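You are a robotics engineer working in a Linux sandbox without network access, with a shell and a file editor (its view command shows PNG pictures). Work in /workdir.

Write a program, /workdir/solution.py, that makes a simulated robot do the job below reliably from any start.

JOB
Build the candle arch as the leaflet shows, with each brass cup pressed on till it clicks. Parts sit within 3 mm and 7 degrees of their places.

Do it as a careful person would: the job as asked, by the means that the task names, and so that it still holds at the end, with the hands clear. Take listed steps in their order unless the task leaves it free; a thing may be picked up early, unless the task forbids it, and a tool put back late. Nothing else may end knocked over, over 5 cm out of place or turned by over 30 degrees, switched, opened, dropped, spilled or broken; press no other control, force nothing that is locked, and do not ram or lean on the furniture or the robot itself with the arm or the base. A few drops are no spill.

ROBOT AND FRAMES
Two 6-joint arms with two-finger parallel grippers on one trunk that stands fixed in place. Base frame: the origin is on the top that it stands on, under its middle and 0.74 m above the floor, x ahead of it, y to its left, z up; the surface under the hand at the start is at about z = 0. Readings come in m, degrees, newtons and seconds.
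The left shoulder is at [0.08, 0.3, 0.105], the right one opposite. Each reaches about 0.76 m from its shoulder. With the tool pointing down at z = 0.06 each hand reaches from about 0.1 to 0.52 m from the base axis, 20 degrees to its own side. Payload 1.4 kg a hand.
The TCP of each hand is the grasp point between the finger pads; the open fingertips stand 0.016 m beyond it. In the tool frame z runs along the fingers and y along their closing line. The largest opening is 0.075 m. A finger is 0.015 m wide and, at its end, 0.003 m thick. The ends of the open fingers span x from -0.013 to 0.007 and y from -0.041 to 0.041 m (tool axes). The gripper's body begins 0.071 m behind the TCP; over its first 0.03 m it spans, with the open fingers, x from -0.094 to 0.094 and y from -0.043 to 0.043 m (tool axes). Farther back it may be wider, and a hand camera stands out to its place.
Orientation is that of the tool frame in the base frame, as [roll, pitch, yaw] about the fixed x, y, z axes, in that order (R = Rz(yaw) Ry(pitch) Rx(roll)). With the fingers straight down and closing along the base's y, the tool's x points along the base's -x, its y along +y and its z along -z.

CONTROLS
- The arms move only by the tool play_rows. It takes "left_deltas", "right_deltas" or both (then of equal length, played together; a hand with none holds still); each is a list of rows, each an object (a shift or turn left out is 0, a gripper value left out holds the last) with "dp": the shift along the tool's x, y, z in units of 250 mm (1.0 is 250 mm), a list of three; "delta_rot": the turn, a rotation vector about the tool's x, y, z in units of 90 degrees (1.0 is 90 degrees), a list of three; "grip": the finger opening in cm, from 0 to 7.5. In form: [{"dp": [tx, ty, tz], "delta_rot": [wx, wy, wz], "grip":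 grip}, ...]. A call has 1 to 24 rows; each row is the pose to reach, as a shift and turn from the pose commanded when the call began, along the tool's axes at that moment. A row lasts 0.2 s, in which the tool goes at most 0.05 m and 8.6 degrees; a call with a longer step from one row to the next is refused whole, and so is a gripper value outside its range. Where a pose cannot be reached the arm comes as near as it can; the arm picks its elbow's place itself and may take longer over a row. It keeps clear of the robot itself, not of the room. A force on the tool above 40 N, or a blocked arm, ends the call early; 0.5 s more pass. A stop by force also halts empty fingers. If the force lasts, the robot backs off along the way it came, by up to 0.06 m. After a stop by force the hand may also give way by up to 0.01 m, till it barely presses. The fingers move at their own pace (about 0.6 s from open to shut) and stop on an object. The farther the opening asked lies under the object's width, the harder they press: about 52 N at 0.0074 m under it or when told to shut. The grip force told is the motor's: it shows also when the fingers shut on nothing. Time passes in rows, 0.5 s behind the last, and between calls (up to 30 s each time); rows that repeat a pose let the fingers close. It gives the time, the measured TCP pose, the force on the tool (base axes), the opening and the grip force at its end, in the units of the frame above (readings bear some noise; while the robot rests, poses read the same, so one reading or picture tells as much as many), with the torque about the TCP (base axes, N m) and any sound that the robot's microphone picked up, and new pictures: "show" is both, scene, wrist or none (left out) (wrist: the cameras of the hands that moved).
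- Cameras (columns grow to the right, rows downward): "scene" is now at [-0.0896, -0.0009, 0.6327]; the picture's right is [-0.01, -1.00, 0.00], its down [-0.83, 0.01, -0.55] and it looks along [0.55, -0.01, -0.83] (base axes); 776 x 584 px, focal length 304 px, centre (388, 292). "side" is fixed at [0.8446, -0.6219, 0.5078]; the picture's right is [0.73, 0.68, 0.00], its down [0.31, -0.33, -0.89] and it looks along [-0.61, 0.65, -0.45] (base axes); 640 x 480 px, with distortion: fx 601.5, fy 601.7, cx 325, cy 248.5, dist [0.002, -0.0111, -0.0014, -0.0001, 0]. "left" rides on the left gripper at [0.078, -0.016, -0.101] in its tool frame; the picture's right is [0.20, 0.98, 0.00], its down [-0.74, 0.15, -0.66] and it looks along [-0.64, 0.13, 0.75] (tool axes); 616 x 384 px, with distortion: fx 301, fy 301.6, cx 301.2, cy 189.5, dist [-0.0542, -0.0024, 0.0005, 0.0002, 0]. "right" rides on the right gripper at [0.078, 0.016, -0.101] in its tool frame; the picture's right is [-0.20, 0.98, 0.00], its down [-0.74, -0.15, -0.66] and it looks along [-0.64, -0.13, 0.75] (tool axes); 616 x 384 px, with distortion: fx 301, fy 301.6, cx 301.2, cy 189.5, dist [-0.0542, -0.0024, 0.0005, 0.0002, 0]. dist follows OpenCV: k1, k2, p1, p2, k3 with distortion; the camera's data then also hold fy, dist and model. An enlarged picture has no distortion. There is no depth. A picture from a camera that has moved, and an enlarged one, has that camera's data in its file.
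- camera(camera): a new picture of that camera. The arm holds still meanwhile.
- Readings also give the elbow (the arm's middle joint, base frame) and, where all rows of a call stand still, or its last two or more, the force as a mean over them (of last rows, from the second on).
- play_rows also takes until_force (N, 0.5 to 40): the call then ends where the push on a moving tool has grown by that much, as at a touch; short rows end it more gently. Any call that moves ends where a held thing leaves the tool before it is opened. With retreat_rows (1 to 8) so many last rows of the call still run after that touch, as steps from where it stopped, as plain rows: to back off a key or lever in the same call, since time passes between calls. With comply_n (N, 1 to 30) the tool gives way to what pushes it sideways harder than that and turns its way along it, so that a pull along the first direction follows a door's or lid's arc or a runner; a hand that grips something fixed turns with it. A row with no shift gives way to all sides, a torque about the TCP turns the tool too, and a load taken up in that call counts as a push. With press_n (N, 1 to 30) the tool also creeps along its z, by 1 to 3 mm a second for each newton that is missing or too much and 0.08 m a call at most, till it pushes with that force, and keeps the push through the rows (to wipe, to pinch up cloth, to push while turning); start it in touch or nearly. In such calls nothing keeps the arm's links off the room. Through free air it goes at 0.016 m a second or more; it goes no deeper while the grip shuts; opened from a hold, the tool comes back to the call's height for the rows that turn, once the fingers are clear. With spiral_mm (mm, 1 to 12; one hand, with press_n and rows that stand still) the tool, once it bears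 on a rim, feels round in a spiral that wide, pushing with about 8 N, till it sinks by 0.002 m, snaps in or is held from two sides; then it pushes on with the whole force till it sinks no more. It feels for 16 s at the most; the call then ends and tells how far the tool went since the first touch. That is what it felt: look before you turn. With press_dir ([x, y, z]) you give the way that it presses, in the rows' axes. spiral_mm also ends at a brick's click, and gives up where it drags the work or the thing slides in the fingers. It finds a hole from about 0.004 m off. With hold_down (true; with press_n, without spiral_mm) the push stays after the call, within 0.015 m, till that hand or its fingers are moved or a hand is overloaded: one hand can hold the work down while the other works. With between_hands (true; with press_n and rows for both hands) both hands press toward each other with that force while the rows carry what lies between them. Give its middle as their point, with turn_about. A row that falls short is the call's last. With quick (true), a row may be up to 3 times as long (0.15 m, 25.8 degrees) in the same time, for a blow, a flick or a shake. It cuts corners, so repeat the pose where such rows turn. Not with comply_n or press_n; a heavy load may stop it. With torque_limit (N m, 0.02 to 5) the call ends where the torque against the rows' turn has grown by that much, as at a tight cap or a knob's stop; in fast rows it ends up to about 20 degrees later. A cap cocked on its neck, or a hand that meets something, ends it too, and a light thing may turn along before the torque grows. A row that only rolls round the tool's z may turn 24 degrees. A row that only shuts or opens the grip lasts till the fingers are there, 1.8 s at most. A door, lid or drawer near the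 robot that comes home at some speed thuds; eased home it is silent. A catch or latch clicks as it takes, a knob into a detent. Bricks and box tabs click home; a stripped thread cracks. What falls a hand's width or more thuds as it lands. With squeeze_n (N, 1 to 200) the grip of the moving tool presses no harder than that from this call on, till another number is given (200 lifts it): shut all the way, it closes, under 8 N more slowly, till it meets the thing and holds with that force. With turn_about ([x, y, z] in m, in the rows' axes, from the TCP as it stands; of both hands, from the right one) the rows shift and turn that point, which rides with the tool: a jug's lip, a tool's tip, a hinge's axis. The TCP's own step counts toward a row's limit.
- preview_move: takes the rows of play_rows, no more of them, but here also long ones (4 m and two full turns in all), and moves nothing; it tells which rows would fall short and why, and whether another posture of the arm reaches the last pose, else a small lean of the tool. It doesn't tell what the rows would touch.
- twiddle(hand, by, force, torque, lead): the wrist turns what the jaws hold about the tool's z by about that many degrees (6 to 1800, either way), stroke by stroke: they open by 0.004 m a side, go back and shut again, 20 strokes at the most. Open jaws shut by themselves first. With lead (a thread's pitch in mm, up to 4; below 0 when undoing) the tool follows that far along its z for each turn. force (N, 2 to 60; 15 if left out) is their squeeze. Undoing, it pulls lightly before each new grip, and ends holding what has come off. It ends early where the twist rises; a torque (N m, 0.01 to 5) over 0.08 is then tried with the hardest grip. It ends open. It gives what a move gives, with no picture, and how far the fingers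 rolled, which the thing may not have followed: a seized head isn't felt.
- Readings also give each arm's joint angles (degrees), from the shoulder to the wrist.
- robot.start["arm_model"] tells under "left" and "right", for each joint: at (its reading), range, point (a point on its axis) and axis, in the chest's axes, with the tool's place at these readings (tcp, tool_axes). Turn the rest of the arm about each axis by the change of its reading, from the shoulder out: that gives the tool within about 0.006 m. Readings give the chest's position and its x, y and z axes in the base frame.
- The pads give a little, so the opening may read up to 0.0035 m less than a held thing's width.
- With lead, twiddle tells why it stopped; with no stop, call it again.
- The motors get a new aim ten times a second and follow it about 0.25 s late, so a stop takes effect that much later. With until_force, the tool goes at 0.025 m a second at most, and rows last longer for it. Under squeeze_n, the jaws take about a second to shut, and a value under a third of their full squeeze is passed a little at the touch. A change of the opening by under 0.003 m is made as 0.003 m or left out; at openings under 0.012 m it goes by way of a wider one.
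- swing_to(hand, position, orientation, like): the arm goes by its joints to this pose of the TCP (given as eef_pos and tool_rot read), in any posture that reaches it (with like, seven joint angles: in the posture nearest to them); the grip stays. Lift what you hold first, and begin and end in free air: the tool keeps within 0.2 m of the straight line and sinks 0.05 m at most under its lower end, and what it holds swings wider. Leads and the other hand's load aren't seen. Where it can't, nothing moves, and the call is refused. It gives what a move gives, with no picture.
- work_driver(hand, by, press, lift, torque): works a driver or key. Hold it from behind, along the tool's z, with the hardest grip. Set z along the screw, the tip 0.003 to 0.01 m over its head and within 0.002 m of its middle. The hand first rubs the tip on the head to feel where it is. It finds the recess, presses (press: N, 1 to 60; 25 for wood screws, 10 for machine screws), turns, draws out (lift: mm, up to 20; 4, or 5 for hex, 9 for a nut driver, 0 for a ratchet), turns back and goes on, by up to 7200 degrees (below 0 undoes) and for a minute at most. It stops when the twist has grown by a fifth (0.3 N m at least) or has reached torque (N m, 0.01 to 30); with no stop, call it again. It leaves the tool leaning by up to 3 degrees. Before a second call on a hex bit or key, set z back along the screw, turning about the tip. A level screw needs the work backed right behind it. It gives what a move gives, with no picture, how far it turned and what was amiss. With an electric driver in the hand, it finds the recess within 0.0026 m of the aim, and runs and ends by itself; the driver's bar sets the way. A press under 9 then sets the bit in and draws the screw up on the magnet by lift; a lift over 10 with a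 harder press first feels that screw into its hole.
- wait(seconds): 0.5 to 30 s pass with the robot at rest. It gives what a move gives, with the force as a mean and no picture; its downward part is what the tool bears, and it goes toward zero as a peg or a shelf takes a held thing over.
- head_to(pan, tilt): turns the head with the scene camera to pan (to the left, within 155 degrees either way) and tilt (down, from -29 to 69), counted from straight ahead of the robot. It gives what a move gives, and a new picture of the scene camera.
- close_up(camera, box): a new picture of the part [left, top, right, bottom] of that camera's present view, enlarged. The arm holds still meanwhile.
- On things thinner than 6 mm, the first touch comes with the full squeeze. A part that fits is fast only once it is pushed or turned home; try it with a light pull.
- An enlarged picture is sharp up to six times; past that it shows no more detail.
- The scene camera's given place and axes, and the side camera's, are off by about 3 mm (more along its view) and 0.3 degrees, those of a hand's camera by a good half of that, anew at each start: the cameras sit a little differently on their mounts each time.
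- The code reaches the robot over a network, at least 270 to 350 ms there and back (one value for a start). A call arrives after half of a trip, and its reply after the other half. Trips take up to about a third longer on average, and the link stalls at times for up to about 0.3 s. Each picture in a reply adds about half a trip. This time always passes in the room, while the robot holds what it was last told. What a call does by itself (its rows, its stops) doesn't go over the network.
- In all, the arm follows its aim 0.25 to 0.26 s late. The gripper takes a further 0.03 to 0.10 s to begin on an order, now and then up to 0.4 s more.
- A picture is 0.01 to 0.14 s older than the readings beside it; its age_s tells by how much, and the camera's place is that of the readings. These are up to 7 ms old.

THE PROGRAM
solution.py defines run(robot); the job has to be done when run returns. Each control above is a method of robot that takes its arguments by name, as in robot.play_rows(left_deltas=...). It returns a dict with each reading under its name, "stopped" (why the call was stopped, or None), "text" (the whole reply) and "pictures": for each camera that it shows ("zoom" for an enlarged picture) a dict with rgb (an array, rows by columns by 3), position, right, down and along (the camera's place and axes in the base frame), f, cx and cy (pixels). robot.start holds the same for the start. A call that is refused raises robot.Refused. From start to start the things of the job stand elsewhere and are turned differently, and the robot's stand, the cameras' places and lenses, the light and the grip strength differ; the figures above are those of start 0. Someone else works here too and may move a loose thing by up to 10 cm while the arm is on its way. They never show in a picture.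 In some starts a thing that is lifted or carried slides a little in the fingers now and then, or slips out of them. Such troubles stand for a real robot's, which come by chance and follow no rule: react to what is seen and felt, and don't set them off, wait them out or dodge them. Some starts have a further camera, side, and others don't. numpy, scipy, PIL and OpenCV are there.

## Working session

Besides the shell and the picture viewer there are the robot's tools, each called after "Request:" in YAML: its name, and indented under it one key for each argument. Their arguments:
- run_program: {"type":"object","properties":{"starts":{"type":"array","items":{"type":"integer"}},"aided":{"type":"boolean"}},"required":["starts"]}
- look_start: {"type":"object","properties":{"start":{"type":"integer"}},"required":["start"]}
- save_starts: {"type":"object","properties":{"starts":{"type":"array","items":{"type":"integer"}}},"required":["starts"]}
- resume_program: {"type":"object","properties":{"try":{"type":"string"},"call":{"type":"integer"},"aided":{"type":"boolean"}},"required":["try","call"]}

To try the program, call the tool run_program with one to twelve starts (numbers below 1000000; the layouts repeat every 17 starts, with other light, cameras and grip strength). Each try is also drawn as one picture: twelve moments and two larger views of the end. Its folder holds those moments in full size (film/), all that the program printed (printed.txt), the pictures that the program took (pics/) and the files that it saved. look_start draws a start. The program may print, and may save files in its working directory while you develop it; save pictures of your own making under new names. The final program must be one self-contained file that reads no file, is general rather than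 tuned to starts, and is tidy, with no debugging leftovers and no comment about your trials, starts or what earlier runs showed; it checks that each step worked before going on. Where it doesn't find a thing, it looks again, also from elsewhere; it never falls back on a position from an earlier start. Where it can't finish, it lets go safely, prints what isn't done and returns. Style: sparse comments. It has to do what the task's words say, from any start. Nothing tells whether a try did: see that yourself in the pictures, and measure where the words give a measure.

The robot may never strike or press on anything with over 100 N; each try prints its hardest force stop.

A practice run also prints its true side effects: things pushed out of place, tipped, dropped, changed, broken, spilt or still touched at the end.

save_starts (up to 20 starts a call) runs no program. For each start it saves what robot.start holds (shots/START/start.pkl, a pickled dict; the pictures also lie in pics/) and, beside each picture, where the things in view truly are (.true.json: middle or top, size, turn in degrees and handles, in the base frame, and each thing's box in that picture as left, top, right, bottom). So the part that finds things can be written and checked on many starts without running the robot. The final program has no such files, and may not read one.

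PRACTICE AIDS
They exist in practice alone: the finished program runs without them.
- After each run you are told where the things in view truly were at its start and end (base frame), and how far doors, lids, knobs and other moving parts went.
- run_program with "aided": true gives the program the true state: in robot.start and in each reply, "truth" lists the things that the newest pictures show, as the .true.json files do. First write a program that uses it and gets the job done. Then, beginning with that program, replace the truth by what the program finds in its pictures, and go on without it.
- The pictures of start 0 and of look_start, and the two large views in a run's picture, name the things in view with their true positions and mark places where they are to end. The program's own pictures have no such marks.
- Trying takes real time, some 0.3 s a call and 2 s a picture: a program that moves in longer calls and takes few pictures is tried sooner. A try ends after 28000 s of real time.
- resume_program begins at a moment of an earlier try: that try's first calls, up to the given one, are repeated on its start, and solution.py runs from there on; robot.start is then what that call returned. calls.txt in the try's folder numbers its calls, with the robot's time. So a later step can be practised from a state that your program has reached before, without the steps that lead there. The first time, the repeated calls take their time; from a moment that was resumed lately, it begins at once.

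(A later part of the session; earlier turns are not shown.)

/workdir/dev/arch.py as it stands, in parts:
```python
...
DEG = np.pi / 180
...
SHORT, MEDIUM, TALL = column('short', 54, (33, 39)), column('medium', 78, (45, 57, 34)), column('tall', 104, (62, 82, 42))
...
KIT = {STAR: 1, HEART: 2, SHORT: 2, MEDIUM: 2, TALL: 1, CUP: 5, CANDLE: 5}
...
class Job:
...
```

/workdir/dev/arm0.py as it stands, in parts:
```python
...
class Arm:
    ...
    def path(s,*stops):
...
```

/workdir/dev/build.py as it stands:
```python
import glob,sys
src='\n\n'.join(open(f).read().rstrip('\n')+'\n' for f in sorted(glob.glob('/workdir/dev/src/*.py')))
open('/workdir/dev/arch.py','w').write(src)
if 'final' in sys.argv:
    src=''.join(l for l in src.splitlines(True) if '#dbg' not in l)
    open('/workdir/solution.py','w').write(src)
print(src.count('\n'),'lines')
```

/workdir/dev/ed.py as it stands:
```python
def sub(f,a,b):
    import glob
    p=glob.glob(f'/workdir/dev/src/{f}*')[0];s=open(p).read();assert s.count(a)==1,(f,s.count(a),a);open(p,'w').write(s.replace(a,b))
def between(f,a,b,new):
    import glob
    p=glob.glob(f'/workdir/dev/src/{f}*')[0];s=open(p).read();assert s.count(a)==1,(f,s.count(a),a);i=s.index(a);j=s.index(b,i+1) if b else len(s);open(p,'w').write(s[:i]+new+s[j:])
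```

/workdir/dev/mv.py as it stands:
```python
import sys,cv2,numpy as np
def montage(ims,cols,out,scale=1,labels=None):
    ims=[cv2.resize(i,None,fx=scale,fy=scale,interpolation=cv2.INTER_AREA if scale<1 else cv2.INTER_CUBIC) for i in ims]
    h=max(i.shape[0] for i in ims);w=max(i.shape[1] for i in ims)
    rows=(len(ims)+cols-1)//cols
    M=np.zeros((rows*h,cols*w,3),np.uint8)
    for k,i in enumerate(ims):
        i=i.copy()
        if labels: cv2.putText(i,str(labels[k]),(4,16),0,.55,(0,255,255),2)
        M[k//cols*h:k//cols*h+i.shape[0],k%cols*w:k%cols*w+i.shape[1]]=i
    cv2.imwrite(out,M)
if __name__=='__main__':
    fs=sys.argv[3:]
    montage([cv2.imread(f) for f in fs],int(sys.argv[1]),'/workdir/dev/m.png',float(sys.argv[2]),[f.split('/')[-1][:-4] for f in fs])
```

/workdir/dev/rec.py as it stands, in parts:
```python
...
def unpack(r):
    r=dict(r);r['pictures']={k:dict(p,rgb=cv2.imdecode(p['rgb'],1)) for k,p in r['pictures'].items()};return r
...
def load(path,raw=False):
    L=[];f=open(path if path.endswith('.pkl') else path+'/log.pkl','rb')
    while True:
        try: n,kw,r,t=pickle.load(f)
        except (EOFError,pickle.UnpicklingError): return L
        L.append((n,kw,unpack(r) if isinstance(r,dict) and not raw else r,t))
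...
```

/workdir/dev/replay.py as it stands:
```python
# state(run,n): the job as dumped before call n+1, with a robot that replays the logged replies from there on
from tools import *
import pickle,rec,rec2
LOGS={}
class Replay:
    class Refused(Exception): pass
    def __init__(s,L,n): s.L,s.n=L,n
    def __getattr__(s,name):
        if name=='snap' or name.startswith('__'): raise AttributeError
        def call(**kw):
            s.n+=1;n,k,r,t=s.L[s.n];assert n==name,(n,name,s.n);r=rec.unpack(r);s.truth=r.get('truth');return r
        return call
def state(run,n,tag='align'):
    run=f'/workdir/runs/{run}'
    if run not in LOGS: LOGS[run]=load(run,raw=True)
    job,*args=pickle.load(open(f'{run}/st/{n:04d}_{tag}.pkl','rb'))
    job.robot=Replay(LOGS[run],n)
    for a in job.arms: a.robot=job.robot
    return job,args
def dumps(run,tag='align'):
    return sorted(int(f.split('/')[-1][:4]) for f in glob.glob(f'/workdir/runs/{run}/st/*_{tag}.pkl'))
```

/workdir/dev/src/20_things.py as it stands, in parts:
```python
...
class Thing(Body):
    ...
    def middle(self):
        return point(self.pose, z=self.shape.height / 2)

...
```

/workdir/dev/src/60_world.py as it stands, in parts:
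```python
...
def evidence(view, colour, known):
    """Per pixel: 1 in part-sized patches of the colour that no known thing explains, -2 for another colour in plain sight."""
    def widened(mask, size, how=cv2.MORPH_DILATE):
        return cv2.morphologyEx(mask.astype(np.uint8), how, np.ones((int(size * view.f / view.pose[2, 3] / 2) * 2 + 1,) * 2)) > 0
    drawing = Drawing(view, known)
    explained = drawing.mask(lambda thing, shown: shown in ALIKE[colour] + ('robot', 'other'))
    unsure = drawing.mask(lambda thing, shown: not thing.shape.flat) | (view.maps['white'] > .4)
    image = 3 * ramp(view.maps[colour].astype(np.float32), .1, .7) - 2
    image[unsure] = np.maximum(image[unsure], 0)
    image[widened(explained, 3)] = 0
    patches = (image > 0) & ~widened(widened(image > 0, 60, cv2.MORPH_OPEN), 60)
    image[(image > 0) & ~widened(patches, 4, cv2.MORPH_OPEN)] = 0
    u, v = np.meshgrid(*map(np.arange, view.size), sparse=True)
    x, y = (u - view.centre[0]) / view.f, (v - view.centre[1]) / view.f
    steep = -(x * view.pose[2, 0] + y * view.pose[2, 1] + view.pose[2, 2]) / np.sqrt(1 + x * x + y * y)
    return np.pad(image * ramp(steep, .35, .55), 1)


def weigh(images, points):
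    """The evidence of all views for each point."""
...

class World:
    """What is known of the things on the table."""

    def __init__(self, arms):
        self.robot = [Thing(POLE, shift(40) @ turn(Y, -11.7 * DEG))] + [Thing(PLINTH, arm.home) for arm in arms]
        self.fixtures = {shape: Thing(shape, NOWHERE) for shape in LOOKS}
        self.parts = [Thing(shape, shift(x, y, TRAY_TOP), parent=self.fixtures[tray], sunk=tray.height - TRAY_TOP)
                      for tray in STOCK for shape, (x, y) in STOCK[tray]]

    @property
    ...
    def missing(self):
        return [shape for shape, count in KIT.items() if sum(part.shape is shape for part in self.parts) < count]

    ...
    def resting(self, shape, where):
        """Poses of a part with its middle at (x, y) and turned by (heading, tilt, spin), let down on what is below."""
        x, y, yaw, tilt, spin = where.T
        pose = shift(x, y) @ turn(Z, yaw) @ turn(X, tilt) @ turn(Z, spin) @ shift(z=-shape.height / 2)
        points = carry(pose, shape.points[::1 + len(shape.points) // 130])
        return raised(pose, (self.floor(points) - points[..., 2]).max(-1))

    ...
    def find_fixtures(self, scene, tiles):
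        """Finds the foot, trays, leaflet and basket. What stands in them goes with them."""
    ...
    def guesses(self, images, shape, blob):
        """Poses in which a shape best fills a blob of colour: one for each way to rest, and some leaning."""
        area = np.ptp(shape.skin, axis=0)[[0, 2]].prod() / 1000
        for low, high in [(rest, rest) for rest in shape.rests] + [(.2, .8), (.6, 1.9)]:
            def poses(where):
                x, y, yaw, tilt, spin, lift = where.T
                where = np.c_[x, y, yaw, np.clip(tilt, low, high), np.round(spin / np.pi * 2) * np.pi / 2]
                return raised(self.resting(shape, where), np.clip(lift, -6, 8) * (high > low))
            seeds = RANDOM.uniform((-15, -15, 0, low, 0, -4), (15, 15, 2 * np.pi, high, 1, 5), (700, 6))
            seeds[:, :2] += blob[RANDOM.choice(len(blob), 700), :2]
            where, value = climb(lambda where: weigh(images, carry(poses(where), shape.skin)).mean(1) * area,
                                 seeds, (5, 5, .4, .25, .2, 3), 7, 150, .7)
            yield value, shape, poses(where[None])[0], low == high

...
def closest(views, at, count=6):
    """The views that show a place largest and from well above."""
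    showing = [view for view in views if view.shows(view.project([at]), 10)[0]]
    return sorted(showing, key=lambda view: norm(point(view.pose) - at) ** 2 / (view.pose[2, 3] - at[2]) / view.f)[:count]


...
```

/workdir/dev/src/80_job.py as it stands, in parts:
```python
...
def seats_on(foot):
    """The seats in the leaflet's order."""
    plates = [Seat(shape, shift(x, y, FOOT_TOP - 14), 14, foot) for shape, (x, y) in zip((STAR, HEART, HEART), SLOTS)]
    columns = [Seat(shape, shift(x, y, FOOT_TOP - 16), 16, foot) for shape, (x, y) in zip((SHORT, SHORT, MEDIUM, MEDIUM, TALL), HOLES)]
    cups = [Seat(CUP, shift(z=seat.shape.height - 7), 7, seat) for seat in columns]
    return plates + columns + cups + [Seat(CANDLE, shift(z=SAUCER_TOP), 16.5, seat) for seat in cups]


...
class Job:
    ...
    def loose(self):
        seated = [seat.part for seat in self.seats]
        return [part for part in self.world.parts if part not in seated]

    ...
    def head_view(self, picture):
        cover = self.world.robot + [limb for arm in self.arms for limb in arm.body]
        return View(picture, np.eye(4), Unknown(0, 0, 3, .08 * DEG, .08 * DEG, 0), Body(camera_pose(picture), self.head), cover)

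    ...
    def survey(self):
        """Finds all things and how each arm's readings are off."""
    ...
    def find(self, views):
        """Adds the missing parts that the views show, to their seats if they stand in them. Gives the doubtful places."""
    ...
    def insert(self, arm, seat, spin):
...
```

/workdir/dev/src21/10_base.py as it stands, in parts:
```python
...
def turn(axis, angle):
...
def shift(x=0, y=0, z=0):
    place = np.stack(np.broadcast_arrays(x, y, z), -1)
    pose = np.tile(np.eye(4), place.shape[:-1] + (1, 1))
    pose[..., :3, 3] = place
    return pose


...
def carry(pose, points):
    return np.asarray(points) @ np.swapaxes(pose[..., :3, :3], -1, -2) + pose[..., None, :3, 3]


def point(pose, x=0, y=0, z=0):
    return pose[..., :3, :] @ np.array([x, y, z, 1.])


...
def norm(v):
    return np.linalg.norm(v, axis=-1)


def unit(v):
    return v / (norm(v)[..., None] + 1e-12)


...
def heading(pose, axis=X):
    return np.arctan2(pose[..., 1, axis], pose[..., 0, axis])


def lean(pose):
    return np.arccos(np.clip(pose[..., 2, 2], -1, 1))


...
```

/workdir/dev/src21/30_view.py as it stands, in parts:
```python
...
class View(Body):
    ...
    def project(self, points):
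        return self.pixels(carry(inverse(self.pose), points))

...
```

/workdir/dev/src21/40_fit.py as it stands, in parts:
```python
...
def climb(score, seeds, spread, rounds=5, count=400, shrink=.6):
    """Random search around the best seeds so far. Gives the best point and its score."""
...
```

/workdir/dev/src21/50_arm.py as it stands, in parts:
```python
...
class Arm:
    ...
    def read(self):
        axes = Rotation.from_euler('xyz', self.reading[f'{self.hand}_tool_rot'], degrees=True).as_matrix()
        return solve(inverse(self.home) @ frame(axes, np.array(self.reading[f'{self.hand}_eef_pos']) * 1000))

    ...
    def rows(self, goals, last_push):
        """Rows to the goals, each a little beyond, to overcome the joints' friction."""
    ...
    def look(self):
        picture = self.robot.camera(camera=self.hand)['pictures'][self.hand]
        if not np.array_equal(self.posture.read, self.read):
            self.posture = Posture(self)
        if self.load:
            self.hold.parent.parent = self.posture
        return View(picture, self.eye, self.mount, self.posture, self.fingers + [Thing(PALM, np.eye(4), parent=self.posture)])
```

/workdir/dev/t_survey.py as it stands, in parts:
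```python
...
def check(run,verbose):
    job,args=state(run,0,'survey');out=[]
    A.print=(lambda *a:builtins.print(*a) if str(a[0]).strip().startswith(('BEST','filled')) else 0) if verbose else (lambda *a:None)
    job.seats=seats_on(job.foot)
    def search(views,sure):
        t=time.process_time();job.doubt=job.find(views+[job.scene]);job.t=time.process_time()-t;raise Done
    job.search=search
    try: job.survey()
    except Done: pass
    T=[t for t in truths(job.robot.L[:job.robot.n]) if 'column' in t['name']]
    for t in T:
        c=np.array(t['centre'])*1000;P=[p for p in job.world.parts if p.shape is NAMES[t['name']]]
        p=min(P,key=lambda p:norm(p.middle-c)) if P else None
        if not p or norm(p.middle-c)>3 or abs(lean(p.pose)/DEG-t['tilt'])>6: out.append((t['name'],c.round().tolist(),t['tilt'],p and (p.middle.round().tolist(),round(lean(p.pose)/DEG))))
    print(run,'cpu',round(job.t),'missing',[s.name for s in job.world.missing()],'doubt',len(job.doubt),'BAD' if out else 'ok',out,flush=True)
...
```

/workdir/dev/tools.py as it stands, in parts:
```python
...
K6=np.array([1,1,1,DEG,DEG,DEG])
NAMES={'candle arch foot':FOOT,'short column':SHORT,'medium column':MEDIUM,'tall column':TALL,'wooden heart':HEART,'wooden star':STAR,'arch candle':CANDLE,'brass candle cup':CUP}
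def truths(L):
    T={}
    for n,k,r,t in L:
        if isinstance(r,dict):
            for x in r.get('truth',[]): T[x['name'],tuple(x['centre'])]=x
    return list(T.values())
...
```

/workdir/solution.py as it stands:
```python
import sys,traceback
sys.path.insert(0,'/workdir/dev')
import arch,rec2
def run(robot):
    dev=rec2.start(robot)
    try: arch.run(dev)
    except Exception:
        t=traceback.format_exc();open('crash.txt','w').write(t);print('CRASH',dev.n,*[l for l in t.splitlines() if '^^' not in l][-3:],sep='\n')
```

```bash
cd /workdir/dev; export OMP_NUM_THREADS=1 OPENBLAS_NUM_THREADS=1; python3 - <<'E'
s=open('t_survey.py').read()
s=s.replace("    for t in T:\n        c=np.array(t['centre'])*1000;","    tall=[p for p in job.world.parts if p.shape is TALL][0];off=tall.middle-[np.array(t['centre'])*1000 for t in T if 'tall' in t['name']][0]\n    for t in T:\n        c=np.array(t['centre'])*1000+off;")
s=s.replace("startswith(('BEST','filled'))","startswith(('BEST','filled','fit')) and a[1]!='cup'")
open('t_survey.py','w').write(s)
E
python3 t_survey.py v 022_start153 | cut -c1-150 | tail -n +6 | head -70
```

```text
    fit medium column [329.7 193.6  27.4] 40 -124 0.45 0.4 4.0
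    fit medium column [325.7 189.2  34.8] 141 56 0.41 0.37 0
    fit medium column [327.8 194.6  28.6] 41 -119 0.47 0.42 2.4
    fit medium column [325.6 189.1  35. ] 140 56 0.43 0.38 0
    fit tall column [325.1 186.5  38.1] 38 -157 0.3 0.27 4.2
    fit tall column [322.9 184.6  41.8] 142 23 0.3 0.28 0
    fit tall column [325.  184.8  39. ] 37 -149 0.34 0.3 3.6
    fit tall column [320.4 182.7  45.5] 143 33 0.33 0.29 0
    fit short column [327.6 193.2  30.2] 48 -100 0.47 0.42 0
    fit short column [326.8 186.5  35.7] 130 83 0.46 0.4 0
    fit short column [328.3 193.4  29.2] 51 -95 0.48 0.43 0
    fit short column [327.3 186.6  35.1] 129 83 0.47 0.41 0
    fit short column [323.1 187.9  39.1] 90 -58 0.37 0.35 0
    fit short column [326.8 182.   38.7] 90 121 0.34 0.31 0
    fit tall column [345.1 224.3  31.9] 89 65 0.15 0.18 0
    fit tall column [349.  232.6  31.2] 90 -117 0.12 0.14 0
    fit short column [327.4 188.2  27.1] 0 -29 0.09 0.12 0
    fit short column [326.9 186.4  35.8] 139 64 0.43 0.38 0
    fit short column [325.5 191.9  33. ] 46 -121 0.3 0.27 0
    fit short column [327.5 193.2  30.2] 48 -100 0.47 0.41 0
    fit short column [328.1 193.   29.7] 46 -103 0.47 0.42 0
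    fit short column [328.3 193.3  29.3] 52 -94 0.47 0.42 0
    fit short column [328.4 192.9  29.5] 53 -93 0.48 0.42 0
    fit short column [328.2 194.1  32. ] 70 -107 0.24 0.25 0
    fit short column [328.  192.8  29.8] 46 -103 0.46 0.41 0
    fit short column [325.7 193.1  28.2] 29 -50 0.15 0.17 0
    fit short column [328.1 184.3  36. ] 57 -87 0.69 0.68 0
    fit short column [328.  183.9  36.4] 56 -88 0.7 0.71 0
    fit short column [328.7 176.3  41. ] 123 93 0.59 0.52 0
   BEST short column [328.  183.9  36.4] 56 [(np.float64(0.71), np.float64(140.4), 56), (np.float64(0.68), np.float64(135.4), 57), (np.float64(0.52), 
   filled 0.71 6 [324. 185.  40.]
    fit medium column [367.4 266.4  47. ] 0 145 0.91 0.9 0
    fit medium column [367.4 266.4  47. ] 0 170 0.91 0.9 0
   BEST medium column [367.4 266.4  47. ] 0 [(np.float64(0.9), np.float64(186.8), 0), (np.float64(0.9), np.float64(158.7), 0)] 2
   filled 0.63 6 [373. 276.  22.]
    fit tall column [227.9 208.4  49.3] 25 -147 0.44 0.38 0
    fit tall column [224.7 206.3  57.5] 155 33 0.46 0.41 0
    fit tall column [224.9 206.6  46.9] 32 -147 0.37 0.31 0.3
    fit tall column [220.6 203.9  55.1] 148 33 0.37 0.32 0
    fit short column [239.7 216.2  26.2] 1 -146 0.86 0.83 0
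    fit short column [239.8 216.3  26.1] 1 -141 0.85 0.83 0
    fit medium column [234.6 212.9  38.4] 17 -148 0.47 0.44 0
    fit medium column [231.3 210.7  46.8] 160 34 0.46 0.41 0
    fit short column [240.1 228.3  13.2] 59 -92 0.38 0.33 11.1
    fit short column [239.4 218.6  19.1] 128 88 0.39 0.34 8.4
   BEST short column [239.7 216.2  26.2] 1 [(np.float64(0.83), np.float64(179.1), 1), (np.float64(0.83), np.float64(145.6), 1), (np.float64(0.41), np.
   filled 0.59 6 [240. 220.  10.]
    fit medium column [328.6 193.3  29.2] 55 -90 0.87 0.85 0
    fit medium column [328.6 186.   34.2] 125 90 0.75 0.62 0
    fit medium column [328.6 193.3  29.1] 55 -90 0.86 0.84 0
    fit medium column [328.5 186.   34.3] 126 90 0.74 0.61 0
    fit short column [328.3 203.1  22.5] 54 -92 0.73 0.68 0
    fit short column [327.9 195.9  28.2] 128 87 0.73 0.62 0
    fit medium column [328.6 193.3  29.2] 55 -90 0.86 0.84 0
    fit medium column [328.5 186.   34.2] 125 90 0.75 0.62 0
   BEST medium column [328.6 193.3  29.2] 55 [(np.float64(0.85), np.float64(197.2), 55), (np.float64(0.84), np.float64(195.7), 55), (np.float64(0.84),
   filled 0.26 6 [324. 213.  22.]
022_start153 cpu 24 missing [] doubt 2 BAD [('short column', [396.0, 474.0, 27.0], 0, ([328.0, 184.0, 36.0], 56))]
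```

```bash
cd /workdir/dev; export OMP_NUM_THREADS=1 OPENBLAS_NUM_THREADS=1; cat > /tmp/t.py <<'E'
import sys;sys.path.insert(0,'/workdir/dev')
from replay import *
A.print=lambda *a:None
class Done(Exception): pass
job,args=state('022_start153',0,'survey');job.seats=seats_on(job.foot)
def search(views,sure):
    job.v=views+[job.scene];raise Done
job.search=search
try: job.survey()
except Done: pass
W=job.world;views=job.v
images={v:evidence(v,'red',W.things) for v in views}
w=weigh(images,SPOTS);best=np.array([324,185,40.]);blob=SPOTS[(w>.4*w.max())&(norm(SPOTS-best)<50)]
images={v:images[v] for v in closest(views,best)}
true=shift(328.6,193.3,29.2)@turn(X,55*DEG)@shift(z=-39)
area=np.ptp(MEDIUM.skin,axis=0)[[0,2]].prod()/1000
print('true',weigh(images,carry(true,MEDIUM.skin)).mean()*area, 'rest', point(W.resting(MEDIUM,np.array([[328.6,193.3,0,55*DEG,0]]))[0],z=39))
for k in range(4):
    t=time.time()
    print([(round(v,1),point(p,z=39).round().tolist(),round(lean(p)/DEG),round(heading(p,Z)/DEG)) for v,s,p,st in W.guesses(images,MEDIUM,blob)][2:],round(time.time()-t,2))
E
python3 /tmp/t.py
```

```text
true 4.040502316989427 rest [328.6  193.3   27.76]
[(np.float64(5.2), [327.0, 195.0, 31.0], 42, -117), (np.float64(5.4), [334.0, 188.0, 27.0], 38, -153)] 0.28
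[(np.float64(5.2), [330.0, 197.0, 26.0], 42, -117), (np.float64(5.3), [328.0, 195.0, 29.0], 41, -119)] 0.27
[(np.float64(5.3), [332.0, 187.0, 30.0], 37, -152), (np.float64(5.4), [334.0, 188.0, 28.0], 37, -152)] 0.25
[(np.float64(5.2), [332.0, 189.0, 28.0], 38, -157), (np.float64(5.2), [328.0, 195.0, 30.0], 40, -120)] 0.27
```

```bash
cd /workdir/dev; export OMP_NUM_THREADS=1 OPENBLAS_NUM_THREADS=1; cat >> /tmp/t.py <<'E'
g=list(W.guesses(images,MEDIUM,blob))[2][2];rows=[[],[]]
for v,im in images.items():
    at=np.array([328,193,30.]);u=v.project([at])[0];r=70*v.f/norm(point(v.pose)-at);k=260/(2*r);M=np.array([[k,0,130-k*u[0]],[0,k,130-k*u[1]]])
    a=cv2.warpAffine(v.rgb[...,::-1],M,(260,260));e=cv2.cvtColor(cv2.warpAffine(((im[1:-1,1:-1]+2)*85).astype(np.uint8),M,(260,260)),cv2.COLOR_GRAY2BGR)
    for p,c in((true,(0,255,0)),(g,(0,0,255))):
        for q in v.project(carry(p,MEDIUM.skin))*k+M[:,2]: cv2.circle(e,tuple(q.astype(int).tolist()),1,c,-1)
    rows[0].append(a);rows[1].append(e)
cv2.imwrite('/tmp/f.png',np.vstack([np.hstack(r) for r in rows]))
E
python3 /tmp/t.py >/dev/null
```

```text
(no output)
```

View /tmp/f.png

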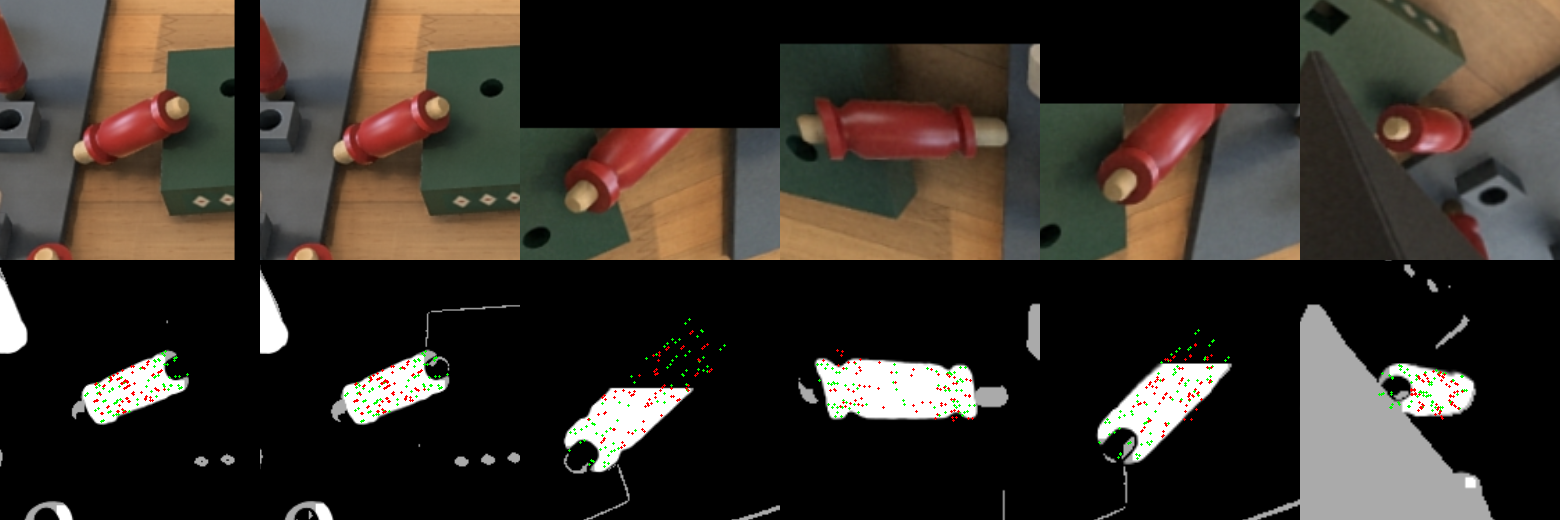

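```bash
cd /workdir/dev; export OMP_NUM_THREADS=1 OPENBLAS_NUM_THREADS=1; python3 - <<'E'
from ed import *
sub('60',"    image[unsure] = np.maximum(image[unsure], 0)\n","    unsure |= widened(image > 0, 18, cv2.MORPH_CLOSE) & (colour == 'red')\n    image[unsure] = np.maximum(image[unsure], 0)\n")
E
python3 build.py; python3 /tmp/t.py
```

```text
1709 lines
true 4.634454996367684 rest [328.6  193.3   27.76]
[(np.float64(5.5), [332.0, 189.0, 28.0], 38, -144), (np.float64(5.5), [332.0, 190.0, 28.0], 37, -144)] 0.25
[(np.float64(5.4), [331.0, 194.0, 27.0], 40, -127), (np.float64(5.6), [332.0, 190.0, 28.0], 37, -143)] 0.27
[(np.float64(5.3), [330.0, 193.0, 28.0], 39, -130), (np.float64(5.4), [330.0, 193.0, 29.0], 38, -131)] 0.22
[(np.float64(5.3), [331.0, 194.0, 27.0], 40, -127), (np.float64(5.4), [331.0, 189.0, 29.0], 38, -147)] 0.28
```

```bash
cd /workdir/dev; export OMP_NUM_THREADS=1 OPENBLAS_NUM_THREADS=1; python3 - <<'E'
from ed import *
sub('60',"class World:\n",'''def coverage(images, shape, poses):
    """The evidence within the outline of a shape at each pose, in proportion to the outline's area."""
    spread, points, total = np.cov(shape.skin.T), carry(poses, shape.skin), 0
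    for view, image in images.items():
        ray = unit(np.einsum('nij,ni->nj', poses[:, :3, :3], point(view.pose) - point(poses)))
        area = np.sqrt(np.linalg.det(spread) * (ray @ np.linalg.inv(spread) * ray).sum(1))
        total = total + area * weigh({view: image}, points).mean(1)
    return total


class World:
''')
sub('60',"        area = np.ptp(shape.skin, axis=0)[[0, 2]].prod() / 1000\n","")
sub('60',"""            where, value = climb(lambda where: weigh(images, carry(poses(where), shape.skin)).mean(1) * area,
                                 seeds, (5, 5, .4, .25, .2, 3), 7, 150, .7)
""","""            where, value = climb(lambda where: coverage(images, shape, poses(where)), seeds, (5, 5, .4, .25, .2, 3), 7, 150, .7)
""")
E
python3 build.py; sed -i "s/print('true',weigh(images,carry(true,MEDIUM.skin)).mean()\*area/print('true',coverage(images,MEDIUM,true[None])/" /tmp/t.py; python3 /tmp/t.py; cat t_find.py | head -40; ls ../runs/010* -d | wc -l
```

```text
1717 lines
true [418.36] rest [328.6  193.3   27.76]
[(np.float64(392.9), [329.0, 194.0, 28.0], 46, -101), (np.float64(450.4), [327.0, 195.0, 30.0], 56, -90)] 0.29
[(np.float64(391.9), [328.0, 194.0, 30.0], 46, -102), (np.float64(444.6), [328.0, 195.0, 28.0], 53, -94)] 0.27
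[(np.float64(380.4), [329.0, 196.0, 27.0], 46, -101), (np.float64(438.0), [328.0, 195.0, 29.0], 52, -96)] 0.28
[(np.float64(378.6), [327.0, 193.0, 30.0], 46, -100), (np.float64(455.5), [327.0, 195.0, 30.0], 55, -93)] 0.28
from tools import *
import io,contextlib,pickle
class Fake:
    def camera(s,camera): return {'pictures':{camera:s.p}}
def survey(run):
    L=load(run);R=Fake();R.start=L[0][2];arms={h:Arm(R,h,s) for h,s in(('left',1),('right',-1))};W=World(arms.values())
    err=wobble(3.5,5,.35,.35);S=[];H={h:[] for h in arms}
    for n,k,r,t in L[1:]:
        if 'left_eef_pos' in r:
            for a in arms.values(): a.reading=r
        for c,p in r['pictures'].items():
            if t in('scene','tile') and (c=='scene' or k.get('camera')=='scene'):
                S.append(View(p,camera_pose(p),err,cover=W.robot+[Thing(UPPER_ARM,a.frames(a.read)[1]) for a in arms.values()]))
            elif 'view' in t: R.p=p;H[c].append(arms[c].look())
    t0=time.time();W.find_fixtures(S[0],S[1:]);t1=time.time()
    marks=[t for t in W.fixtures.values() if t.shape.flat];stock=list(W.parts)
    un=[err]+[t.error for t in marks];Fit(S[1:],marks+stock,un,W.things).refine(2,1);V=S[1:]
    for h,a in arms.items():
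        good=calibrate(a,H[h],marks+stock,W.things);V+=good;un+=[u for v in good for u in v.unknowns]
    t2=time.time();f=Fit(V,marks+stock+[c for v in V[3:] for c in v.cover[:2]],un,W.things).refine(3,2,1.2,.8);t3=time.time()
    print('stock',np.array([f.share(s) for s in stock]),'views',np.array([f.share(view=v) for v in V]))
    W.parts=[p for p in W.parts if not f.denies(p)]
    for v in V: v.maps={k:m for k,m in v.maps.items()}
    pickle.dump((W,V,truths(L)),open(f'/tmp/wv{run.split("start")[1]}.pkl','wb'))
    found=W.find_parts(V,[]);t4=time.time()
    print('times %.1f %.1f %.1f %.1f'%(t1-t0,t2-t1,t3-t2,t4-t3))
    return L,W,V,S,arms,found
if __name__=='__main__':
  for s in sys.argv[1:]:
    if s=='v': continue
    buf=io.StringIO()
    with contextlib.redirect_stdout(sys.stdout if 'v' in sys.argv else buf): L,W,V,S,arms,found=survey(f'runs/010_start{s}')
    print('START',s,'missing',[m.name for m in W.missing()],[t.name for t in W.fixtures],buf.getvalue().splitlines()[-1:])
    g=W.fixtures[FOOT].middle-np.array([t for t in truths(L) if 'foot' in t['name']][0]['centre'])*1000;print('  gauge',g,buf.getvalue().split('stock')[-1].split('views')[0]);print('  ',[l for l in buf.getvalue().splitlines() if l[:4] in('cali','fixt')])
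    for t in truths(L):
        sh=NAMES.get(t['name'])
        if sh is None: continue
        c=np.array(t['centre'])*1000;P=[p for p in W.things if p.shape is sh]
        if not P: print('   NONE',t);continue
        p=min(P,key=lambda p:norm(p.middle-c));d=p.middle-c-g+(0,0,2*(sh is CANDLE))
12
```

```bash
cd /workdir/dev; export OMP_NUM_THREADS=1 OPENBLAS_NUM_THREADS=1; cat > t_find.py <<'E'
# first survey pass on the logged pictures of any run, compared with the truth
from tools import *
import builtins,rec,pickle
class Done(Exception): pass
class Fake:
    def camera(s,camera): return {'pictures':{camera:s.p}}
def head(run,count=75):
    L=[];f=open(f'/workdir/runs/{run}/log.pkl','rb')
    try:
        while len(L)<count: L.append(pickle.load(f))
    except Exception: pass
    return L
def check(run,verbose=False):
    L=head(run);R=Fake();R.start=rec.unpack(L[0][2]);job=Job(R);S=[];H={'left':[],'right':[]};used=[]
    A.print=(lambda *a:builtins.print(*a) if str(a[0]).strip().startswith(('BEST','filled','fit')) else 0) if verbose else (lambda *a:None)
    for n,k,r,t in L[1:]:
        if not isinstance(r,dict): continue
        if len(H['right'])>=7 and len(H['left'])>=7: break
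        r=rec.unpack(r);used.append((n,k,r,t))
        if 'left_eef_pos' in r:
            for a in job.arms: a.reading=r
        for c,p in r['pictures'].items():
            if (c=='scene' or k.get('camera')=='scene') and t in('','scene','tile') and not H['left']: S.append(job.head_view(p))
            elif n=='camera' and c in H and ('view' in t or not t) and len(H[c])<7: R.p=p;H[c].append(job.arms[c=='right'].look())
    def scan():
        job.scene=S[0];job.world.find_fixtures(S[0],S[1:]);return S[1:]
    def hand_views(arm,*a):
        v,H[arm.hand]=H[arm.hand],[];return v
    def search(views,sure):
        t=time.process_time();job.views=views+[job.scene];job.doubt=job.find(job.views);job.t=time.process_time()-t;raise Done
    job.scan,job.hand_views,job.search=scan,hand_views,search
    try: job.survey()
    except Done: pass
    T=[t for t in truths(used) if NAMES.get(t['name']) in KIT];out=[]
    tall=[p for p in job.world.parts if p.shape is TALL][0];C=[np.array(t['centre'])*1000 for t in T if 'tall' in t['name']];off=tall.middle-C[0] if C else 0
    for t in T:
        if t['name'] in('arch candle','wooden star','wooden heart'): continue
        c=np.array(t['centre'])*1000+off;P=[p for p in job.world.parts if p.shape is NAMES[t['name']]]
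        p=min(P,key=lambda p:norm(p.middle-c)) if P else None
        if not p or norm(p.middle-c)>4 or abs(lean(p.pose)/DEG-t['tilt'])>6: out.append((t['name'],c.round().tolist(),t['tilt'],p and (p.middle.round().tolist(),round(lean(p.pose)/DEG))))
    print(run,'L',int(run.split('start')[1])%17,'cpu',round(job.t),'missing',[s.name for s in job.world.missing()],'doubt',len(job.doubt),'tilts',[round(lean(p.pose)/DEG) for p in job.loose() if lean(p.pose)>.15],len(T),'BAD' if out else 'ok',out,flush=True)
    return job
if __name__=='__main__':
    for run in sys.argv[1:]:
        if run!='v': check(run,'v' in sys.argv)
E
cd ../runs; A=$(ls -d 010_* 008_* 2>/dev/null| tr '\n' ' '); B="022_start153 022_start154 022_start157 022_start158 022_start161 022_start164 021_start136 021_start137 021_start138 021_start139 021_start142 021_start143 021_start145 021_start146 021_start148 021_start149 021_start150 021_start152"; cd ../dev; echo $A; (timeout 570 python3 t_find.py $(echo $A | tr ' ' '\n' | grep 010) > /tmp/a.txt 2>&1 & timeout 570 python3 t_find.py $B > /tmp/b.txt 2>&1; wait); cat /tmp/a.txt /tmp/b.txt | cut -c1-260
```

```text
008_start0 008_start2 010_start0 010_start1 010_start10 010_start11 010_start13 010_start14 010_start16 010_start2 010_start3 010_start6 010_start7 010_start9
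Traceback (most recent call last):
  File "/workdir/dev/t_find.py", line 45, in <module>
    if run!='v': check(run,'v' in sys.argv)
                 ~~~~~^^^^^^^^^^^^^^^^^^^^^
  File "/workdir/dev/t_find.py", line 32, in check
    try: job.survey()
         ~~~~~~~~~~^^
  File "/workdir/dev/arch.py", line 1341, in survey
    raise Trouble(f'the {arm.hand} camera does not show what is expected')
arch.Trouble: the left camera does not show what is expected
022_start153 L 0 cpu 18 missing [] doubt 1 tilts [55] 15 ok []
022_start154 L 1 cpu 23 missing [] doubt 1 tilts [42] 15 ok []
022_start157 L 4 cpu 21 missing [] doubt 0 tilts [] 15 ok []
022_start158 L 5 cpu 20 missing [] doubt 0 tilts [] 15 ok []
022_start161 L 8 cpu 20 missing [] doubt 1 tilts [44] 15 ok []
022_start164 L 11 cpu 21 missing [] doubt 1 tilts [180] 15 BAD [('brass candle cup', [90.0, -74.0, 14.0], 0, ([89.0, -74.0, 14.0], 180))]
021_start136 L 0 cpu 21 missing [] doubt 1 tilts [55] 15 ok []
021_start137 L 1 cpu 22 missing [] doubt 1 tilts [42] 15 ok []
021_start138 L 2 cpu 19 missing [] doubt 1 tilts [91] 15 ok []
021_start139 L 3 cpu 22 missing [] doubt 1 tilts [27] 15 ok []
021_start142 L 6 cpu 20 missing [] doubt 1 tilts [91] 15 ok []
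021_start143 L 7 cpu 28 missing ['medium column'] doubt 2 tilts [90] 15 BAD [('medium column', [283.0, 605.0, 11.0], 90, ([340.0, 330.0, 47.0], 0))]
021_start145 L 9 cpu 21 missing [] doubt 2 tilts [41, 24] 15 ok []
021_start146 L 10 cpu 28 missing [] doubt 2 tilts [32, 90] 15 ok []
021_start148 L 12 cpu 18 missing [] doubt 0 tilts [] 15 ok []
021_start149 L 13 cpu 23 missing [] doubt 2 tilts [90, 90] 15 ok []
021_start150 L 14 cpu 18 missing [] doubt 1 tilts [90] 15 ok []
021_start152 L 16 cpu 23 missing [] doubt 2 tilts [141, 90] 15 BAD [('brass candle cup', [218.0, -74.0, 17.0], 29, ([218.0, -74.0, 20.0], 141))]
```

```bash
cd /workdir/dev; export OMP_NUM_THREADS=1 OPENBLAS_NUM_THREADS=1; python3 t_find.py v 021_start143 | grep -v cup | sed 's/np.float64//g' | cut -c1-170 | grep -E "BEST|filled| 6[0-9][0-9]\.| 5[0-9][0-9]\." | head -70; grep -E "BEST|search" ../runs/021_start143/dbg.txt | grep -v cup | head -12 | cut -c1-200
```

```text
   filled 0.43 6 [352. -60.  10.]
   filled 0.4 6 [289. -74.  10.]
   filled 0.62 6 [ 261. -193.   10.]
   filled 0.54 6 [ 317. -249.   22.]
   filled 0.68 5 [ 149. -193.   10.]
   BEST medium column [340.2 329.6  47. ] 0 [((0.87), (227.8), 0), ((0.89), (196.3), 0)] 2
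   filled 0.7 6 [345. 325.  22.]
   BEST short column [404.7 450.1  34.6] 1 [((0.8), (157.5), 1), ((0.26), (-7.4), 87), ((0.23), (-16.3), 94), ((0.19), (-26.0), 142)] 5
   filled 0.64 6 [408. 451.  22.]
    fit tall column [290.3 630.3  24.2] 60 75 0.17 0.21 4.4
    fit tall column [293.2 633.   34.4] 129 -108 0.12 0.17 0.7
    fit tall column [282.1 625.5  30.3] 54 92 0.22 0.26 2.1
    fit tall column [284.9 629.8  40.4] 132 -93 0.17 0.19 0
    fit tall column [256.6 634.2  11. ] 90 141 0.11 0.14 0
    fit tall column [250.4 638.5  10.8] 90 -39 0.12 0.14 0
    fit medium column [282.1 604.7  10.6] 90 99 0.86 0.81 0
    fit medium column [280.7 613.9  10.5] 90 -82 0.75 0.65 0
    fit medium column [280.9 625.2  21. ] 48 88 0.18 0.2 7.1
    fit medium column [283.4 628.6  28.8] 128 -96 0.15 0.17 0
    fit medium column [282.1 604.8  10.5] 90 99 0.87 0.82 0
    fit medium column [280.8 614.   10.4] 89 -82 0.77 0.66 0
   BEST medium column [282.1 604.7  10.6] 90 [((0.81), (105.6), 90), ((0.65), (93.7), 90), ((0.82), (90.3), 90), ((0.66), (82.5), 89)] 12
   filled 0.34 6 [275. 598.  10.]
    fit short column [409.  510.   34.4] 0 92 0.84 0.78 0
    fit short column [409.5 510.4  43.3] 176 -135 0.7 0.62 0
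    fit short column [408.3 509.1  33.8] 19 50 0.67 0.61 0
    fit short column [411.8 512.8  41.4] 132 -136 0.41 0.34 0
    fit short column [409.1 510.1  34.5] 0 -160 0.81 0.75 0
   BEST short column [409.1 510.1  34.5] 0 [((0.75), (84.7), 0), ((0.78), (74.2), 0), ((0.62), (62.6), 176), ((0.61), (52.2), 19)] 5
   filled 0.3 6 [415. 507.  40.]
c38    BEST medium column [340.2 329.5  47. ] 0 [(0.88, 229.7, 0), (0.87, 194.5, 0), (0.54, 98.6, 0), (0.23, -4.6, 28)] 5
c38    BEST short column [404.6 450.1  34.6] 1 [(0.81, 164.2, 1), (0.43, 48.6, 155), (0.42, 46.6, 147), (0.42, 43.1, 29)] 13
c38    BEST medium column [280.7 613.8  10.5] 90 [(0.65, 80.0, 90), (0.56, 63.6, 87), (0.52, 59.0, 73), (0.53, 57.4, 80)] 24
c38    BEST short column [409.2 510.1  34.5] 0 [(0.76, 84.0, 0), (0.39, 29.6, 49), (0.38, 27.2, 129), (0.38, 27.1, 49)] 9
c38 search: missing [] looks at [[281.0, 614.0, 11.0]]
c44    BEST medium column [282.1 604.8  10.6] 90 [(0.78, 183.0, 90), (0.64, 159.2, 90), (0.47, 71.5, 107), (0.45, 67.5, 90)] 14
c44 search: missing [] looks at []
c567 search: missing [] looks at []
```

```bash
cd /workdir; cp -r dev/src dev/src22; wc -l dev/src/*.py; ls; ls runs 2>/dev/null | tail -20
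```

```text
  130 dev/src/10_base.py
  190 dev/src/20_things.py
  154 dev/src/30_view.py
  107 dev/src/40_fit.py
  204 dev/src/50_arm.py
  265 dev/src/60_world.py
  139 dev/src/70_plan.py
  514 dev/src/80_job.py
 1703 total
dev
pics
runs
shots
solution.py
start0
021_start143
021_start145
021_start146
021_start148
021_start149
021_start150
021_start152
022_start153
022_start154
022_start157
022_start158
022_start161
022_start164
023_start153
024_start153
025_start153
026_start153
027_start153
028_start153
029_start153
```

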